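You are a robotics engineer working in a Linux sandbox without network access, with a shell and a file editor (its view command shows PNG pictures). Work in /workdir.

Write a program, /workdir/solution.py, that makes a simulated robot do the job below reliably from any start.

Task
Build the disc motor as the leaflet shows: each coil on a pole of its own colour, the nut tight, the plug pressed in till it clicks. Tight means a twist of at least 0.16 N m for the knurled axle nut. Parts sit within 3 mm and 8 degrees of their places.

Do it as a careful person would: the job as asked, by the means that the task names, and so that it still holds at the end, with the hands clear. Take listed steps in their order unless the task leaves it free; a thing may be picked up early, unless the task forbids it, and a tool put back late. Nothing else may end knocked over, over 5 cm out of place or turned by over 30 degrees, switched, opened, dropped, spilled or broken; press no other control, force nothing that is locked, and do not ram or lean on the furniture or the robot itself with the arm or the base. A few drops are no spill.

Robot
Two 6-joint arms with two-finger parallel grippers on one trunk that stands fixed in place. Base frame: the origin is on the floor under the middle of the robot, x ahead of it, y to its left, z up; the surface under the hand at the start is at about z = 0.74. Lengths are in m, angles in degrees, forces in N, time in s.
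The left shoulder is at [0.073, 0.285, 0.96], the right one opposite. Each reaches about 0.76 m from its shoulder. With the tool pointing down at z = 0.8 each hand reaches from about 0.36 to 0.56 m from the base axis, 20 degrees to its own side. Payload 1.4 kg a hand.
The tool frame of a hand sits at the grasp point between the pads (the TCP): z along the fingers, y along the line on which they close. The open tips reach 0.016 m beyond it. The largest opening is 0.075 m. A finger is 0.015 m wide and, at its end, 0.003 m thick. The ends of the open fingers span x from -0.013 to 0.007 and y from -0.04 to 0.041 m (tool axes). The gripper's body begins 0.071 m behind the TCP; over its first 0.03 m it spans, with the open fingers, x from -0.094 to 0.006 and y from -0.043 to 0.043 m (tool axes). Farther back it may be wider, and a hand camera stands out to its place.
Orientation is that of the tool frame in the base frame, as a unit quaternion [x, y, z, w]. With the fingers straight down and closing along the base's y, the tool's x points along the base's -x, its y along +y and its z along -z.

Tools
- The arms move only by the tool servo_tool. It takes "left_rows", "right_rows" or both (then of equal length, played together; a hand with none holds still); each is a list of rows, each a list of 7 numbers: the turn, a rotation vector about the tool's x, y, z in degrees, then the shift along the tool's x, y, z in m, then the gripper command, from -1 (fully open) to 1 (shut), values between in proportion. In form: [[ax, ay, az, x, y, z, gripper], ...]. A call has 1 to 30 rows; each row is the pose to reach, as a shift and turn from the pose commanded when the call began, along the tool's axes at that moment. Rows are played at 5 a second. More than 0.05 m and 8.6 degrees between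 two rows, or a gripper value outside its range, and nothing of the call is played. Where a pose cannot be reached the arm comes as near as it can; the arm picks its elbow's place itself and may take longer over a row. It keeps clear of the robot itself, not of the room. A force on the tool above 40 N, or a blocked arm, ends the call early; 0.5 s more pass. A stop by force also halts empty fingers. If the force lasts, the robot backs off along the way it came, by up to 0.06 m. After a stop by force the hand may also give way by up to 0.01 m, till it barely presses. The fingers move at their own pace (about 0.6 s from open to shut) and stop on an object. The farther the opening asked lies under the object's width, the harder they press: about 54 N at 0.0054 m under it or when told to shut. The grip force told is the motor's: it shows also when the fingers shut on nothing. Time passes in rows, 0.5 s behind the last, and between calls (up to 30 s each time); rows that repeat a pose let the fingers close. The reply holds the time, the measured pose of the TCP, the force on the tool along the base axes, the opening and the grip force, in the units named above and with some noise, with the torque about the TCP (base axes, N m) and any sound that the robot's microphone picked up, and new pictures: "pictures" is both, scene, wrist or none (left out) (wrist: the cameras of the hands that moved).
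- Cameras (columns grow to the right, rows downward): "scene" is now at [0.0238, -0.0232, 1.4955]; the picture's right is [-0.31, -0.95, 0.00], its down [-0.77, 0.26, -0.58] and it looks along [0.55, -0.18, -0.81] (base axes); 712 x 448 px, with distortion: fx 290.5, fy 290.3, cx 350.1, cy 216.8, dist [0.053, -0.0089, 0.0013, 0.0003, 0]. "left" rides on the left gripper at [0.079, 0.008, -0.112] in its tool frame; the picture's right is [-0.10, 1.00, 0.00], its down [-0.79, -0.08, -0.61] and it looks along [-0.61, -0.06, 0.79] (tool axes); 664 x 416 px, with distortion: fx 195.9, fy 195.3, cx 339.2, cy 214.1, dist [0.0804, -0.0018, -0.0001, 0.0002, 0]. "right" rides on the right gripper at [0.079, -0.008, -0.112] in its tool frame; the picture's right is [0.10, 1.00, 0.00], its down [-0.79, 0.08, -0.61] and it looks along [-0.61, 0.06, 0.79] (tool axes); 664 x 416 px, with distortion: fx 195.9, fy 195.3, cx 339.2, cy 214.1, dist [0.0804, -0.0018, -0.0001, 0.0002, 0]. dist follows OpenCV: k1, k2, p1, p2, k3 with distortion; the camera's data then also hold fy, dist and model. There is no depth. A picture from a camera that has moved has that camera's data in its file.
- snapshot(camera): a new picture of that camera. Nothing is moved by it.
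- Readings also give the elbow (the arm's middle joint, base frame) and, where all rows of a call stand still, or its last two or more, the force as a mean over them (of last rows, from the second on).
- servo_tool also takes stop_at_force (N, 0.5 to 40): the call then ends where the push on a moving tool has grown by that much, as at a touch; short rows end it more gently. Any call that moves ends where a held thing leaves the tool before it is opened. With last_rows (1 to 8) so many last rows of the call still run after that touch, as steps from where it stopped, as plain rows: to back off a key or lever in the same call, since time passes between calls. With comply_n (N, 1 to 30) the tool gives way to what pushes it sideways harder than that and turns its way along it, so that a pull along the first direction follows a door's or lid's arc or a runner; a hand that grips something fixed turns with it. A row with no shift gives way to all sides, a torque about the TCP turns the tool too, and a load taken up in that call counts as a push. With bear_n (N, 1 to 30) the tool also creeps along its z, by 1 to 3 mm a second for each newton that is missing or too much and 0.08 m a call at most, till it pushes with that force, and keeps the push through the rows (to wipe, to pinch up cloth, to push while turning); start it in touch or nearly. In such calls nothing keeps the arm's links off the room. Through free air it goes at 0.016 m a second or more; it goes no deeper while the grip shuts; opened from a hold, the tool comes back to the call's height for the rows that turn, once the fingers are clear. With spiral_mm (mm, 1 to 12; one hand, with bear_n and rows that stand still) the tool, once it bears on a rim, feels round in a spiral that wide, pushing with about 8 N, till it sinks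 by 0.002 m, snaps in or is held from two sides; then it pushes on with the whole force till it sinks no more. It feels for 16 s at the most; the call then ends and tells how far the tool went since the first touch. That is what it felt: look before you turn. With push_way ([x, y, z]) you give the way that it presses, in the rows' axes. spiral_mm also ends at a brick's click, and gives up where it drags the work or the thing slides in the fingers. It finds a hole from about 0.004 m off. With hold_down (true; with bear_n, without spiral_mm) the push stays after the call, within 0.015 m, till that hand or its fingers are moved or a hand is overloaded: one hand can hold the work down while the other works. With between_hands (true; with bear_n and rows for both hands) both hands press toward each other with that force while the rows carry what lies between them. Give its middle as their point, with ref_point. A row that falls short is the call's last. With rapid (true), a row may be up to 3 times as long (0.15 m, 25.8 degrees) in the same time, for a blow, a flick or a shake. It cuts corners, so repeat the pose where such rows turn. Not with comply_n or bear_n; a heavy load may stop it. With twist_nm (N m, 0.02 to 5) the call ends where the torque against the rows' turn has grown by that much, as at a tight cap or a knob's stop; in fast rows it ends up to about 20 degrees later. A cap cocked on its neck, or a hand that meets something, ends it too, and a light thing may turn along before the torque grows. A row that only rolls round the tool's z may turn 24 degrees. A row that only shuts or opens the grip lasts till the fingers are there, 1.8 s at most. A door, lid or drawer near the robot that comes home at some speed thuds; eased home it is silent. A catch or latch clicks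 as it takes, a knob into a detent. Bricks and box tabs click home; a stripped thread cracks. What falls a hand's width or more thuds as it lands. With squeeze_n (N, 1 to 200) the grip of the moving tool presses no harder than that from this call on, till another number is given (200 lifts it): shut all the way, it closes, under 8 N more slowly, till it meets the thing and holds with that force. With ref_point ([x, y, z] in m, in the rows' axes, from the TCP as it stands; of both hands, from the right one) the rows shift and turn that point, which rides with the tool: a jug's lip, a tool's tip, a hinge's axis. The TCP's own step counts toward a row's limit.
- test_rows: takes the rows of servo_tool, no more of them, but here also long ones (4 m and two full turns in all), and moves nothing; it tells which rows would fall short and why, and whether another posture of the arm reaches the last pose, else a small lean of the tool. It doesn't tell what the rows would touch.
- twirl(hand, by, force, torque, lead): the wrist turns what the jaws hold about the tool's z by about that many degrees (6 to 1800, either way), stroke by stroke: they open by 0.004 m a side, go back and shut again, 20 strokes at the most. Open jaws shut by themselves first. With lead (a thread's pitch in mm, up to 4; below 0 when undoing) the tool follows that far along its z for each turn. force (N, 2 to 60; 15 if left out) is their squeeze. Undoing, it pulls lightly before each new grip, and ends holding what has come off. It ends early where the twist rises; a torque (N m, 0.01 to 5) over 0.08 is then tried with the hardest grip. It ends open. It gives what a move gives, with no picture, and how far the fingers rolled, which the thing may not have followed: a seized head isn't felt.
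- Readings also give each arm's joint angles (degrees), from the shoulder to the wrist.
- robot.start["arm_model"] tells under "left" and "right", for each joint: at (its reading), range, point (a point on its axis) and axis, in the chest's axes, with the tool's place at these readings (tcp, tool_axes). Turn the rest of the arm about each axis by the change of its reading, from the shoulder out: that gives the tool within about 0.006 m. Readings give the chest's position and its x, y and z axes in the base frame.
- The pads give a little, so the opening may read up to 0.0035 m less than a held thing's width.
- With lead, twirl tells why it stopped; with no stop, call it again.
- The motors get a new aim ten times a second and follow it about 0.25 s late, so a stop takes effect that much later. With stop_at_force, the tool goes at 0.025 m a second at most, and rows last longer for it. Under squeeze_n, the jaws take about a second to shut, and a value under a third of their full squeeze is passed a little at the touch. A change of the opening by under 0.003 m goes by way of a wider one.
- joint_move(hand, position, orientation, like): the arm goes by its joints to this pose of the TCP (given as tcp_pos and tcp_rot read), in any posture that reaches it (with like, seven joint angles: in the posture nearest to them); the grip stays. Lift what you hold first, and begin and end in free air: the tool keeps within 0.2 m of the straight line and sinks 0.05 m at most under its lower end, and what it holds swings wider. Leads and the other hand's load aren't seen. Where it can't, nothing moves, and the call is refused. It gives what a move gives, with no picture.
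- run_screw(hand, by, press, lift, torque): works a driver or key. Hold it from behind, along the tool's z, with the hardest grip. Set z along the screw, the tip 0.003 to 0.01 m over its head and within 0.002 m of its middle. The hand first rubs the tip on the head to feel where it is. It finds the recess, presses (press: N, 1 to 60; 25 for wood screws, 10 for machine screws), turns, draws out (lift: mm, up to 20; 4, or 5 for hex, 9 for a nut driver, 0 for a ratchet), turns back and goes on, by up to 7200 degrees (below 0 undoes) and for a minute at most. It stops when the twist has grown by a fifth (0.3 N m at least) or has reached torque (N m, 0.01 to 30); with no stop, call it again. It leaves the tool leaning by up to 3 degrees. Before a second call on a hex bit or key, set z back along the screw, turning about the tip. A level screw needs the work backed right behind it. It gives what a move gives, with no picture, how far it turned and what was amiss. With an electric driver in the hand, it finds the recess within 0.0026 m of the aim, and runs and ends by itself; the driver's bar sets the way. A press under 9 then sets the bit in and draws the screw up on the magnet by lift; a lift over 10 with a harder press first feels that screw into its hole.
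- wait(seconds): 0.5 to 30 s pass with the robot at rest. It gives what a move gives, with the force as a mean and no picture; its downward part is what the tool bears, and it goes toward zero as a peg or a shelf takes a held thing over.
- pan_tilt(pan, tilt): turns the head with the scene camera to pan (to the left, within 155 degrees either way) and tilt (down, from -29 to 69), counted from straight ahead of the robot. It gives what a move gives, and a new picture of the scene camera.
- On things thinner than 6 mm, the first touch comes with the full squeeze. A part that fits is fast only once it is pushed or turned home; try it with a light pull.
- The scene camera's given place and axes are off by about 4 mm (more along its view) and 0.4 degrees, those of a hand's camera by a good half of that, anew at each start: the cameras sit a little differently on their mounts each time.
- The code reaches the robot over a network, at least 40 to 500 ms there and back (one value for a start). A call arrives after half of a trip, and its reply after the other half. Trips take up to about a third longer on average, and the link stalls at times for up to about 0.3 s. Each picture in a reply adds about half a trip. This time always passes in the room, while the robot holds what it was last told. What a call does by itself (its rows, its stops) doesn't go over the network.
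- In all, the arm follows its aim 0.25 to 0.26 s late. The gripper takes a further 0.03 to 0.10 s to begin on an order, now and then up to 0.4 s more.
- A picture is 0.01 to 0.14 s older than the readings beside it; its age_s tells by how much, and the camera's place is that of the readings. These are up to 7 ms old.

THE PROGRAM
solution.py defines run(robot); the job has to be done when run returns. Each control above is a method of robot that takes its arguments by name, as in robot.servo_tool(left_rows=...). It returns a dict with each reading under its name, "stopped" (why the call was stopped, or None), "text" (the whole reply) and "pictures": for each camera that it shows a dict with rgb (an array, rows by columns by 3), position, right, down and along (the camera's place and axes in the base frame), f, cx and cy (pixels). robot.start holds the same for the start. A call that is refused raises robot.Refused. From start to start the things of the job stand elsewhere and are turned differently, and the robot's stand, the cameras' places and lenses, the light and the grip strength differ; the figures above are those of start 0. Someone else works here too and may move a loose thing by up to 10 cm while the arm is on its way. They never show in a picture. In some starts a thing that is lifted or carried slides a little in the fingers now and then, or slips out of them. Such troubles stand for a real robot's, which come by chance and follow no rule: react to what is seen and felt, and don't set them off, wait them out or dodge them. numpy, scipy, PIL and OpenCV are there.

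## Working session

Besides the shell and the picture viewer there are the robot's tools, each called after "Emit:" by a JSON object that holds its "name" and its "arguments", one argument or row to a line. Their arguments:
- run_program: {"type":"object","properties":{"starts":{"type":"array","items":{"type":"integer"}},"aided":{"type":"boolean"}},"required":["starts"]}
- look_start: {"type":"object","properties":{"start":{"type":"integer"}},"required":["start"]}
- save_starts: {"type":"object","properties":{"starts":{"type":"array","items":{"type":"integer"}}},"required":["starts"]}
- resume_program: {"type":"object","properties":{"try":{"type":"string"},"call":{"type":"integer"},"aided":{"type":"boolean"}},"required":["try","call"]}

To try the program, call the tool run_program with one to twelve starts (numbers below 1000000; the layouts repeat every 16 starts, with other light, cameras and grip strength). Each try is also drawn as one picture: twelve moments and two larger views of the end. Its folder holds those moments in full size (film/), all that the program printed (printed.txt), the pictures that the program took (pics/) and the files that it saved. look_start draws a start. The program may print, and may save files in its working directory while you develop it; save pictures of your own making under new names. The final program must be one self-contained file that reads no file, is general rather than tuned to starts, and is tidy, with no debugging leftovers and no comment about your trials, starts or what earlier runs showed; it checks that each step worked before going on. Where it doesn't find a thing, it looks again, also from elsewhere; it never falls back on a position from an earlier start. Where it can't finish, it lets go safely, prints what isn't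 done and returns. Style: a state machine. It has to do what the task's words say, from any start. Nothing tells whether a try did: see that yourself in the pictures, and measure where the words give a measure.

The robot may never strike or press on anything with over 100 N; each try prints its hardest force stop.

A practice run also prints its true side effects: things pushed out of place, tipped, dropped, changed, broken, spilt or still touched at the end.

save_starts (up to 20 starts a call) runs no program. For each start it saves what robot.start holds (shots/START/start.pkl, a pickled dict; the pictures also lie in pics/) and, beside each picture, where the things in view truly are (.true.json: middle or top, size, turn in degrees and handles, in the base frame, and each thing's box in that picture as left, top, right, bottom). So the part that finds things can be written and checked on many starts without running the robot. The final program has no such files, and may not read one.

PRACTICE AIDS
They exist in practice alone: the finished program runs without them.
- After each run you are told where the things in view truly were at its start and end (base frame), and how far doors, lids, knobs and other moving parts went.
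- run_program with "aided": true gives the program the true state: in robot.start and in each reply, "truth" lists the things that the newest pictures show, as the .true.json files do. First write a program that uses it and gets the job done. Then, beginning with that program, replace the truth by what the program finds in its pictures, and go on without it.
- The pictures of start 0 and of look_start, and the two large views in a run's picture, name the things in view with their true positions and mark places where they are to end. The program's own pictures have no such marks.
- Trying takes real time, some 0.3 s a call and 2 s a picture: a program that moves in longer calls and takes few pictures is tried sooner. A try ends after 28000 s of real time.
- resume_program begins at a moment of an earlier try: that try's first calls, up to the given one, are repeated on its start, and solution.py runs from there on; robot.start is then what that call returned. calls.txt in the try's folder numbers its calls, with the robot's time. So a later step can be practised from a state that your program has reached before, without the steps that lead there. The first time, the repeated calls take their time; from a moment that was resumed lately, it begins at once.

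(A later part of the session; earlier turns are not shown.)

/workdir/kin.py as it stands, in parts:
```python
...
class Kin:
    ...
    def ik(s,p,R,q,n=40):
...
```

```bash
cd /workdir; cat > a1.py <<'E'
import pickle,numpy as np
from kin import *
np.set_printoptions(precision=2,suppress=True,linewidth=200)
st,log=pickle.load(open('runs/003_start2/log.pkl','rb'))
K={h:Kin(st,h) for h in ('left','right')}
print(log[3][3].keys()); print(log[3][3]['text'][:200])
for tag,h,(p,R),r in log:
    if 'time' not in r: continue
    if tag in('step1','grip') : continue
    q=np.radians(r[h+'_joint angles'])[[0,1,3,4,5,6]]
    qc,_=K[h].ik(p,R,q)
    qm,_=K[h].ik(np.array(r[h+'_tcp_pos']),Rot.from_quat(r[h+'_tcp_rot']).as_matrix(),q)
    if tag=='view' and h=='right': continue
    print(tag,r['time'],(p*1e3).round(1) if tag[:4]=='step' else '',(np.array(r[h+'_tcp_pos'])-p)*1e3,np.degrees(qm-qc),r[h+'_contact_force'])
E
python3 a1.py | cut -c1-150 | head -88
```

```text
dict_keys(['stopped', 'text', 'time', 'left_tcp_pos', 'left_tcp_rot', 'left_contact_force', 'left_torque', 'left_grip_width', 'left_gripper_force', 'l
time: 3.8
left_tcp_pos: [0.4507, 0.1487, 0.9007]
left_tcp_rot: [0.17, 0.97, -0.033, 0.17]
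left_contact_force: [-6.0, 2.0, 0.1]
left_torque: [0.0, -0.01, 0.02]
left_grip_width: 0.075
left_gripper_force
jm 0.9  [ 0.3  0.1 -0.1] [ 0.25  0.09 -0.05 -0.    0.41  0.25] [-3.8, 3.5, -2.1]
jm 2.0  [-0.8 -0.4  1.2] [-0.06 -0.15 -0.07  0.27 -0.34  0.12] [-4.7, 1.6, 0.3]
step0 2.9 [450.8 150.  900. ] [-1.1 -1.   0.2] [ 0.03 -0.01 -0.05  0.22 -0.33  0.21] [-5.7, 2.4, -1.8]
step0 3.8 [451.6 150.  900. ] [-0.9 -1.3  0.7] [ 0.07 -0.07 -0.06  0.19 -0.29  0.24] [-6.0, 2.0, 0.1]
step0 4.7 [452.4 150.  900. ] [-0.8 -0.8  0. ] [-0.   -0.06  0.07  0.03 -0.32  0.17] [-4.9, 2.8, -0.6]
step0 5.5 [453.2 150.  900. ] [ 0.2 -1.5  0.6] [ 0.05  0.07 -0.24  0.1  -0.28  0.22] [-5.5, 1.9, -1.8]
step0 6.4 [454. 150. 900.] [-0.8 -1.4 -0.1] [ 0.07  0.09 -0.14  0.21 -0.32  0.24] [-4.8, 1.5, -1.0]
step0 7.3 [454.8 150.  900. ] [-0.  -1.2  0.4] [ 0.01  0.02 -0.11  0.03 -0.27  0.3 ] [-4.9, 2.7, -1.6]
step0 8.3 [454. 150. 900.] [ 0.8 -1.2  0.4] [-0.03  0.18 -0.34  0.1  -0.28  0.26] [-4.3, 0.8, -0.4]
step0 9.2 [453.2 150.  900. ] [ 0.8 -0.8  0.2] [-0.07  0.16 -0.27  0.05 -0.32  0.1 ] [0.4, -1.0, 0.3]
step0 10.0 [452.4 150.  900. ] [ 0.  -0.1 -0.8] [-0.15  0.29 -0.28  0.26 -0.41  0.04] [4.7, -1.8, 0.2]
step0 10.9 [451.6 150.  900. ] [ 0.6 -1.  -0.8] [-0.06  0.48 -0.56  0.36 -0.4   0.01] [3.4, 0.0, -1.2]
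step0 11.8 [450.8 150.  900. ] [ 0.2 -0.6 -0.7] [-0.09  0.36 -0.41  0.32 -0.41 -0.02] [7.4, -1.8, 0.0]
step0 12.7 [450. 150. 900.] [-0.5 -0.7 -0.8] [-0.    0.35 -0.39  0.45 -0.31 -0.06] [7.3, -2.8, 0.9]
step0 13.6 [449.2 150.  900. ] [-0.2 -1.1 -1. ] [-0.02  0.54 -0.63  0.59 -0.47 -0.16] [4.8, -0.8, -0.7]
step0 14.5 [448.4 150.  900. ] [-1.  -0.3 -1.3] [-0.08  0.33 -0.25  0.43 -0.49 -0.22] [5.1, -1.7, 0.1]
step0 15.4 [447.6 150.  900. ] [-1.3 -0.7 -1.4] [-0.02  0.4  -0.35  0.56 -0.49 -0.16] [6.0, -0.8, 0.2]
step0 16.3 [446.8 150.  900. ] [-0.9 -0.5 -1.4] [-0.06  0.37 -0.29  0.42 -0.48 -0.2 ] [5.9, -2.4, 0.2]
step0 17.1 [446. 150. 900.] [-1.1 -0.8 -0.4] [-0.    0.2  -0.26  0.45 -0.44 -0.15] [5.3, -1.2, 0.1]
step0 18.0 [445.2 150.  900. ] [-0.3 -0.9 -0.4] [-0.03  0.37 -0.5   0.52 -0.45 -0.18] [3.9, -1.0, 0.2]
step0 19.0 [446. 150. 900.] [-1.1 -0.9 -0.4] [ 0.01  0.21 -0.27  0.45 -0.44 -0.14] [3.7, -1.5, -0.2]
step0 19.9 [446.8 150.  900. ] [-1.5 -0.5 -0.4] [-0.03  0.1  -0.11  0.4  -0.43 -0.06] [-1.7, 0.3, -1.3]
step0 20.8 [447.6 150.  900. ] [-1.8 -0.3  0.1] [-0.03 -0.1   0.08  0.3  -0.41 -0.07] [-3.0, 1.8, -0.7]
step0 21.6 [448.4 150.  900. ] [-1.  -0.5  0.7] [-0.04 -0.06 -0.11  0.33 -0.37  0.03] [-6.2, 2.2, -1.7]
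step0 22.5 [449.2 150.  900. ] [-0.4 -0.8  1.1] [-0.02 -0.02 -0.23  0.31 -0.36 -0.06] [-4.6, 1.5, -0.9]
step0 23.4 [450. 150. 900.] [-0.2  0.   0.8] [-0.14 -0.03 -0.14  0.23 -0.38 -0.06] [-6.3, 1.2, -1.0]
step2 46.0 [450.  150.  900.8] [-0.3 -1.1 -1.3] [ 0.    0.23 -0.06 -0.01 -0.34  0.18] [4.6, -1.9, -0.3]
step2 46.9 [450.  150.  901.6] [-0.4 -1.5 -1.3] [ 0.07  0.15  0.08 -0.18 -0.29  0.24] [2.6, -1.6, -1.3]
step2 47.8 [450.  150.  902.4] [ 0.4 -1.1 -1.2] [-0.02  0.27 -0.12 -0.1  -0.33  0.15] [-2.0, 0.1, -1.6]
step2 48.7 [450.  150.  903.2] [ 0.7 -1.3 -0.7] [-0.01  0.32 -0.31  0.04 -0.32  0.16] [-2.8, 0.7, -1.9]
step2 49.5 [450. 150. 904.] [ 0.7 -1.5 -0.7] [ 0.05  0.45 -0.52  0.25 -0.21  0.21] [-0.5, -0.2, -2.9]
step2 50.4 [450.  150.  904.8] [ 0.7 -1.5 -1.5] [ 0.    0.47 -0.36  0.05 -0.34  0.18] [-0.6, 0.2, -2.2]
step2 51.4 [450. 150. 904.] [ 0.7 -1.6 -0.7] [ 0.07  0.36 -0.38  0.08 -0.18  0.22] [3.3, -0.6, 0.0]
step2 52.3 [450.  150.  903.2] [-0.1 -1.2 -0.8] [-0.    0.35 -0.37  0.29 -0.36  0.18] [1.7, -1.5, -1.0]
step2 53.1 [450.  150.  902.4] [-0.1 -0.7 -0.2] [-0.02  0.32 -0.47  0.46 -0.25  0.16] [2.5, -1.9, 1.6]
step2 54.0 [450.  150.  901.6] [ 0.1 -0.9 -0. ] [-0.01  0.36 -0.58  0.53 -0.25  0.18] [1.9, -0.9, 1.6]
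step2 54.9 [450.  150.  900.8] [-0.6 -0.4  0.4] [-0.05  0.26 -0.54  0.7  -0.28  0.14] [1.5, -1.1, 0.9]
step2 55.8 [450. 150. 900.] [-0.5 -0.6  0.2] [-0.03  0.3  -0.56  0.68 -0.28  0.16] [1.1, -0.3, 1.2]
step2 56.8 [450.  150.  899.2] [-1.5 -0.2 -0.5] [-0.03  0.11 -0.11  0.42 -0.28  0.16] [3.3, -1.7, 1.1]
step2 57.6 [450.  150.  898.4] [-1.2 -0.7  0.3] [ 0.02  0.17 -0.38  0.64 -0.26  0.21] [-4.2, 1.8, -0.2]
step2 58.5 [450.  150.  897.6] [-0.6 -1.3  1. ] [ 0.1   0.09 -0.39  0.49 -0.22  0.14] [-1.6, 1.1, 1.4]
step2 59.4 [450.  150.  896.8] [-0.6 -1.4  1.7] [ 0.1   0.16 -0.67  0.81 -0.24  0.15] [-1.3, 0.6, 1.6]
step2 60.3 [450. 150. 896.] [-1.  -0.6  0.6] [ 0.01  0.07 -0.29  0.51 -0.25  0.17] [1.2, -0.5, 1.4]
step2 61.2 [450.  150.  895.2] [-1.  -0.5  0.7] [ 0.01 -0.04 -0.13  0.36 -0.23  0.16] [0.1, 0.4, 1.6]
step2 62.1 [450. 150. 896.] [-1.  -0.7  0. ] [ 0.03  0.01 -0.04  0.22 -0.22  0.19] [-3.8, 0.9, -1.3]
step2 63.0 [450.  150.  896.8] [-1.  -0.7 -0.8] [ 0.03  0.05  0.08  0.05 -0.22  0.19] [-3.0, 1.5, 0.2]
step2 63.9 [450.  150.  897.6] [-0.7 -0.3 -1.3] [-0.03  0.01  0.27 -0.21 -0.22  0.13] [-2.2, 0.0, -1.8]
step2 64.8 [450.  150.  898.4] [-0.1 -0.2 -1.9] [-0.07  0.16  0.2  -0.29 -0.23  0.09] [-1.9, 0.0, -2.1]
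step2 65.7 [450.  150.  899.2] [-0.4 -0.2 -2.2] [-0.06  0.21  0.18 -0.21 -0.25  0.1 ] [-0.2, -0.8, -1.2]
step2 66.5 [450. 150. 900.] [ 0.4 -0.9 -1.2] [ 0.01  0.18  0.03 -0.24 -0.18  0.16] [3.1, -1.3, -0.2]
view 68.1  [ 0.2   1.   -0.33] [ 0.06 -0.4   0.68 -0.64  0.45 -0.18] [-6.0, 2.2, -0.3]
view 70.3  [-1.89  0.31 -1.7 ] [-0.07  0.1  -0.    0.46 -0.44  0.02] [3.8, -2.8, 0.0]
view 72.7  [0.76 0.43 0.38] [ 0.13 -0.06  0.06 -0.2   0.55 -0.24] [-7.0, 5.3, -1.8]
view 76.6  [ 1.61 -0.63  0.2 ] [ 0.16  0.1  -0.17 -0.26  0.41  0.21] [-3.9, -0.3, 1.3]
view 79.6  [ 1.32 -1.4  -0.14] [ 0.02  0.17 -0.23 -0.2  -0.26 -0.22] [-8.3, 3.9, -0.8]
view 82.8  [-0.64  0.11  1.64] [ 0.12 -0.33  0.13  0.05  0.35  0.38] [-0.3, -1.1, 2.4]
view 85.2  [ 0.04  0.66 -1.81] [-0.17  0.21  0.11 -0.13 -0.35 -0.51] [-1.0, -0.4, -1.0]
view 87.0  [-0.25  3.32  1.48] [-0.25 -0.48  0.46  0.08  0.26  0.24] [-6.7, 3.4, -2.1]
view 88.7  [-1.27  1.46  0.1 ] [-0.23 -0.09 -0.08  0.6  -0.38 -0.3 ] [4.4, -1.8, 0.1]
view 91.3  [ 0.07 -0.68  1.66] [ 0.02  0.05 -0.46  0.34 -0.24 -0.43] [4.9, -0.4, 2.7]
view 94.9  [-0.72  0.56 -1.47] [0.03 0.09 0.11 0.03 0.21 0.4 ] [-3.6, 1.6, -2.4]
view 96.2  [-0.21  0.82  0.94] [ 0.06 -0.15 -0.06  0.29  0.38 -0.11] [4.0, -2.6, 0.0]
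view 98.0  [-0.37 -1.79  2.72] [ 0.17 -0.21 -0.23  0.23 -0.13 -0.12] [-1.6, 1.0, 0.7]
view 99.6  [-0.13 -0.32 -1.56] [-0.01 -0.08  0.5  -0.55 -0.23 -0.34] [2.5, -1.6, -0.6]
view 101.5  [0.24 0.52 1.22] [-0.01 -0.35  0.38 -0.31  0.24  0.37] [-8.5, 4.1, -1.9]
view 105.5  [ 0.33 -0.78  0.45] [-0.03  0.1  -0.31  0.13 -0.35 -0.39] [-5.2, 2.9, -0.4]
view 108.7  [0.04 0.07 1.37] [ 0.03 -0.22  0.06 -0.03  0.2   0.36] [-6.5, 1.5, -0.9]
view 111.1  [-0.47  0.24  1.32] [ 0.02 -0.55  0.72 -0.46  0.12  0.31] [-8.0, 4.0, -1.0]
view 115.4  [ 0.28 -0.31  0.84] [-0.06 -0.25  0.29 -0.38 -0.35 -0.48] [-10.6, 4.5, -2.3]
view 117.4  [-1.12 -1.44 -2.45] [ 0.08  0.43 -0.4   0.53 -0.35  0.22] [7.8, -4.6, 0.5]
view 119.8  [-0.2   0.23  1.26] [ 0.09 -0.4   0.44 -0.23  0.36  0.28] [-7.2, 2.6, -0.9]
view 121.7  [-1.64  0.77 -1.55] [ 0.12 -0.02  0.43 -0.06  0.35  0.09] [-1.8, 0.4, -2.1]
view 123.9  [-0.42  0.37 -0.68] [ 0.09  0.23 -0.32  0.51  0.28 -0.11] [5.3, -2.6, 0.7]
view 126.5  [-0.8  -0.28  1.38] [ 0.   -0.6   0.69 -0.57 -0.27 -0.3 ] [-5.7, 3.2, -1.0]
view 129.3  [-0.1   0.73 -1.49] [-0.02  0.16  0.04  0.02  0.25  0.3 ] [-2.1, -0.2, -1.6]
view 131.4  [-1.15  1.42 -0.12] [-0.11 -0.24  0.31  0.05  0.04  0.21] [-4.6, 1.2, 0.9]
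view 133.2  [ 1.42  0.45 -0.12] [-0.03  0.17 -0.28 -0.07  0.24  0.36] [-8.7, 1.1, -2.2]
view 135.6  [-0.02 -1.18  1.87] [ 0.03 -0.14 -0.18  0.1  -0.28  0.01] [-0.2, -0.1, 2.4]
view 137.6  [0.43 1.08 1.67] [ 0.01 -0.1  -0.21  0.23  0.5   0.33] [-6.5, 3.9, -1.6]
view 140.1  [-1.92  0.17 -1.94] [-0.04  0.    0.28  0.12 -0.49 -0.54] [-1.3, 0.6, 0.0]
```

```bash
cd /workdir; cat > a2.py <<'E'
import pickle,numpy as np,cv2
st,log=pickle.load(open('runs/003_start2/log.pkl','rb'))
ims=[r['pictures']['left']['rgb'][:,:,::-1] for tag,h,c,r in log if tag=='other']
def g(i): return (255*(i/255.)**0.55).astype(np.uint8)
ims=[g(i)[0:300,130:560][::-1,::-1] for i in ims]
M=np.vstack([np.hstack([ims[k] for k in row]) for row in ((0,2,3),(5,7,9))])
cv2.imwrite('v/a.png',cv2.resize(M,None,fx=1.3,fy=1.3,interpolation=cv2.INTER_CUBIC))
E
python3 a2.py
```

```text
(no output)
```

View /workdir/v/a.png

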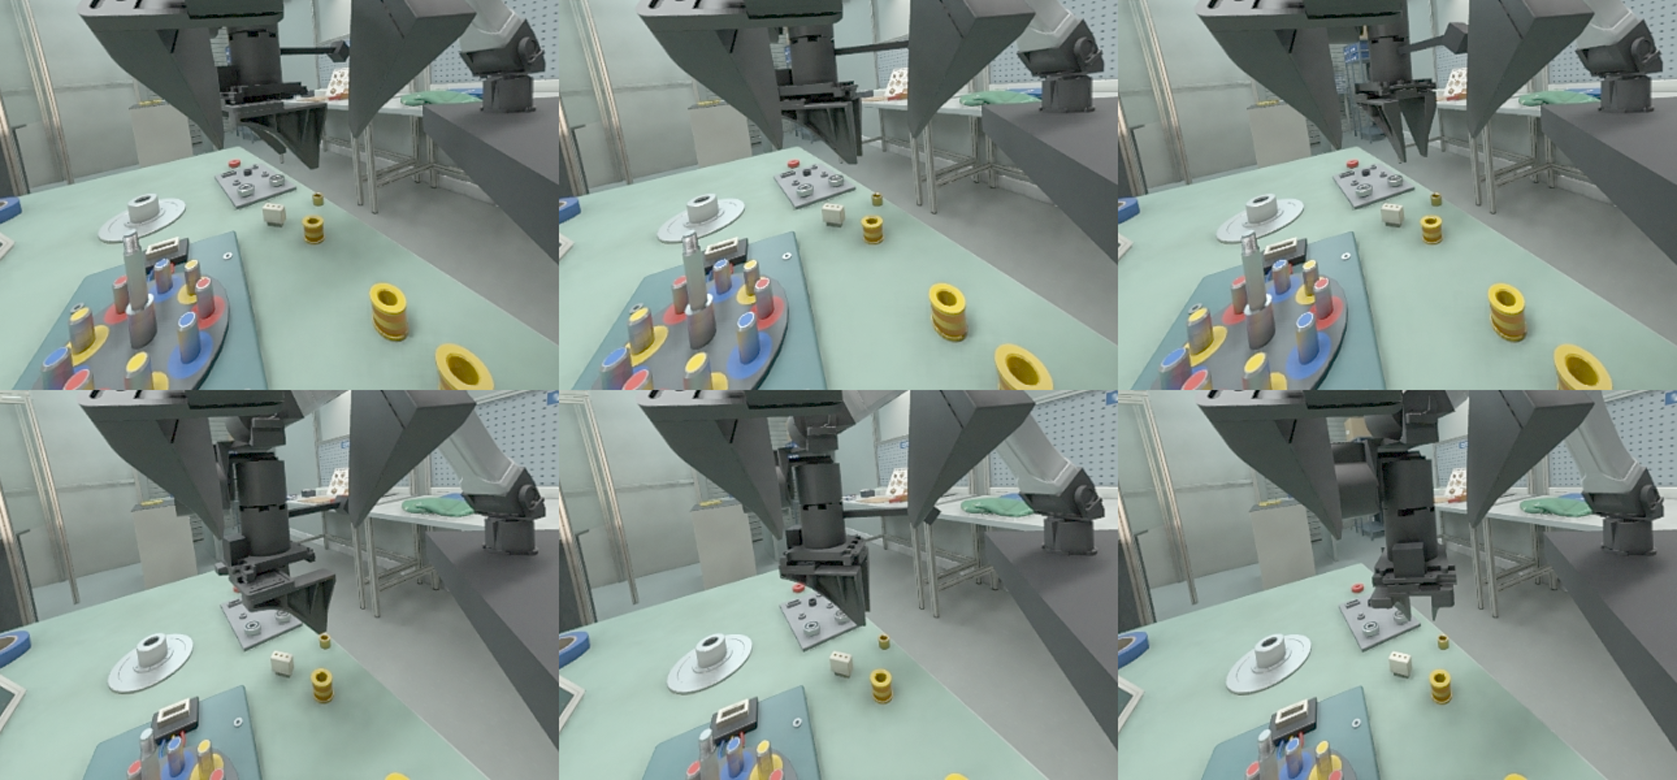

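```bash
cd /workdir; cat > a3.py <<'E'
import pickle,numpy as np,cv2,json
from scipy.optimize import least_squares
from scipy.spatial.transform import Rotation as Rot
np.set_printoptions(precision=4,suppress=True,linewidth=200)
def cam(n):
    j=json.load(open(f'runs/002_start4/pics/{n}_left.json'));return j
def uv(X,Y): return 519.5-(X+.5)/2.4,249.5-(Y+.5)/2.4
A=cam('037');B=cam('039')
# frame: axle origin, +x toward socket
obs=[]
tops={0:(584,267),1:(539,220),3:(416,209),4:(371,244),5:(362,300),6:(414,363),7:(511,376),8:(579,332)}
base={0:(581,317),1:(537,263),2:(476,243),3:(418,250),4:(373,291),5:(365,358),6:(416,425),7:(510,438),8:(576,387)}
for k,v in tops.items(): obs.append((0,('top',k),uv(*v)))
for k,v in base.items(): obs.append((0,('base',k),uv(*v)))
for n,v in dict(axle=(473,145),sh=(471,268),c0=(290,231),c1=(622,189),s0=(313,239),s1=(551,206),s2=(744,482),s3=(289,590),k0=(648,235),k1=(680,233),k2=(730,286),k3=(692,291),b0=(617,243),b2=(761,321),b3=(685,332)).items(): obs.append((0,(n,),uv(*v)))
tops={0:(1385,157),1:(1353,130),3:(1250,123),4:(1212,145),5:(1204,177),6:(1245,207),7:(1319,214),8:(1377,191)}
for k,v in tops.items(): obs.append((1,('top',k),uv(v[0]-840,v[1])))
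for n,v in dict(axle=(1293,50),sh=(1293,158),c2=(1634,304),c3=(1113,395),s2=(1493,288),s3=(1153,347),k0=(1443,143),k1=(1470,142),k2=(1501,173),k3=(1471,176),b2=(1526,198),b3=(1467,206)).items(): obs.append((1,(n,),uv(v[0]-840,v[1])))
names='Rp zt zb a0 zax zsh zp x0 sx0 sx1 sy kx0 kx1 ky kz bx0 bx1 by bz'.split()
x0=[.046,.045,.02,0,.108,.05,.014,-.085,-.07,.07,.07,.09,.1,.02,.03,.08,.11,.03,.02]
def pt(m,n):
    if n[0] in('top','base'):
        a=m['a0']+n[1]*np.radians(40);return [m['Rp']*np.cos(a),m['Rp']*np.sin(a),m['zt'] if n[0]=='top' else m['zb']]
    n=n[0]
    if n=='axle': return [0,0,m['zax']]
    if n=='sh': return [0,0,m['zsh']]
    i=int(n[1]);sx=[0,1,1,0][i];sy=[1,1,-1,-1][i]
    if n[0]=='c': return [m['x0']+.21*sx,.085*sy,m['zp']]
    if n[0]=='s': return [m['sx%d'%sx],m['sy']*sy,m['zp']]
    if n[0]=='k': return [m['kx%d'%sx],m['ky']*sy,m['kz']]
    if n[0]=='b': return [m['bx%d'%sx],m['by']*sy,m['bz']]
W=Rot.from_euler('z',-106,degrees=True).as_matrix();c=np.array([.56,.078,.74])-W@[.02,0,0]
poses=[]
for j in (A,B):
    R=W.T@np.array([j['right'],j['down'],j['along']]).T;poses+=[*Rot.from_matrix(R).as_rotvec(),*(W.T@(j['position']-c))]
Km=np.array([[A['f'],0,A['cx']],[0,A['fy'],A['cy']],[0,0,1]])
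def res(x):
    m=dict(zip(names,x[12:]));r=[(m['zax']-.108)*1e5]
    for i,n,u in obs:
        R=Rot.from_rotvec(x[6*i:6*i+3]).as_matrix();X=R.T@(np.array(pt(m,n))-x[6*i+3:6*i+6])
        r+=list(cv2.projectPoints(X[None],np.zeros(3),np.zeros(3),Km,np.array(A['dist']))[0][0,0]-u)
    return np.array(r)
s=least_squares(res,np.r_[poses,x0]);print(np.sqrt(np.mean(s.fun**2)));print({k:round(v*1e3,1) for k,v in zip(names,s.x[12:].tolist())})
for i in (0,1):
    print(np.degrees((Rot.from_rotvec(s.x[6*i:6*i+3])*Rot.from_rotvec(poses[6*i:6*i+3]).inv()).as_rotvec()),s.x[6*i+3:6*i+6]-poses[6*i+3:6*i+6])
import glob
sz={}
for f in glob.glob('shots/*/pics/*.true.json'):
    for t in json.load(open(f))['things']:
        if not t['tilt']: sz.setdefault(t['name'],set()).add(tuple(t['size']))
print(sz)
E
python3 a3.py
```

```text
0.6010254784854818
{'Rp': 48.4, 'zt': 47.6, 'zb': 18.5, 'a0': -164.0, 'zax': 108.0, 'zsh': 47.5, 'zp': 14.5, 'x0': -85.4, 'sx0': -71.7, 'sx1': 72.5, 'sy': 70.2, 'kx0': 94.3, 'kx1': 111.7, 'ky': 16.2, 'kz': 35.2, 'bx0': 85.7, 'bx1': 119.6, 'by': 26.0, 'bz': 24.1}
[-0.82   -1.9021  2.9971] [-0.0016 -0.0105  0.0046]
[-0.0968 -1.7271  3.0418] [-0.0005 -0.0138  0.0041]
{'motor stator': {(0.21, 0.17, 0.108)}, 'red bobbin coil': {(0.028, 0.027, 0.024)}, 'yellow bobbin coil': {(0.028, 0.027, 0.024)}, 'blue bobbin coil': {(0.028, 0.027, 0.024)}, 'ball bearing': {(0.032, 0.032, 0.01)}, 'bearing spacer': {(0.019, 0.018, 0.012)}, 'rotor disc': {(0.126, 0.126, 0.036)}, 'brass collar': {(0.019, 0.018, 0.015)}, 'knurled axle nut': {(0.032, 0.032, 0.016)}, 'bridge plug': {(0.016, 0.032, 0.03)}}
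```

```bash
cd /workdir; cat > a2.py <<'E'
import pickle,numpy as np,cv2
st,log=pickle.load(open('runs/003_start2/log.pkl','rb'))
V=[(h,r) for tag,h,c,r in log if tag=='view']
def crop(h,r,X,w):
    p=r['pictures'][h];d=np.array(X)-p['position'];z=d@p['along']
    u=p['cx']+p['f']*(d@p['right'])/z;v=p['cy']+p['f']*(d@p['down'])/z
    return z,u,v,cv2.getRectSubPix(p['rgb'][:,:,::-1].copy(),(w,w),(u,v))[::-1,::-1]
o=[]
for X,w in (([.4725,.1124,.82],100),([.5316,.028,.77],100)):
    c=sorted([crop(h,r,X,w) for h,r in V],key=lambda t:t[0]);c=[t for t in c if 45<t[2]<190]
    o.append(np.hstack([cv2.resize(t[3],(400,400),interpolation=cv2.INTER_CUBIC) for t in (c[0],c[2],c[4],c[7])]))
cv2.imwrite('v/a.png',np.vstack(o))
E
python3 a2.py
```

```text
(no output)
```

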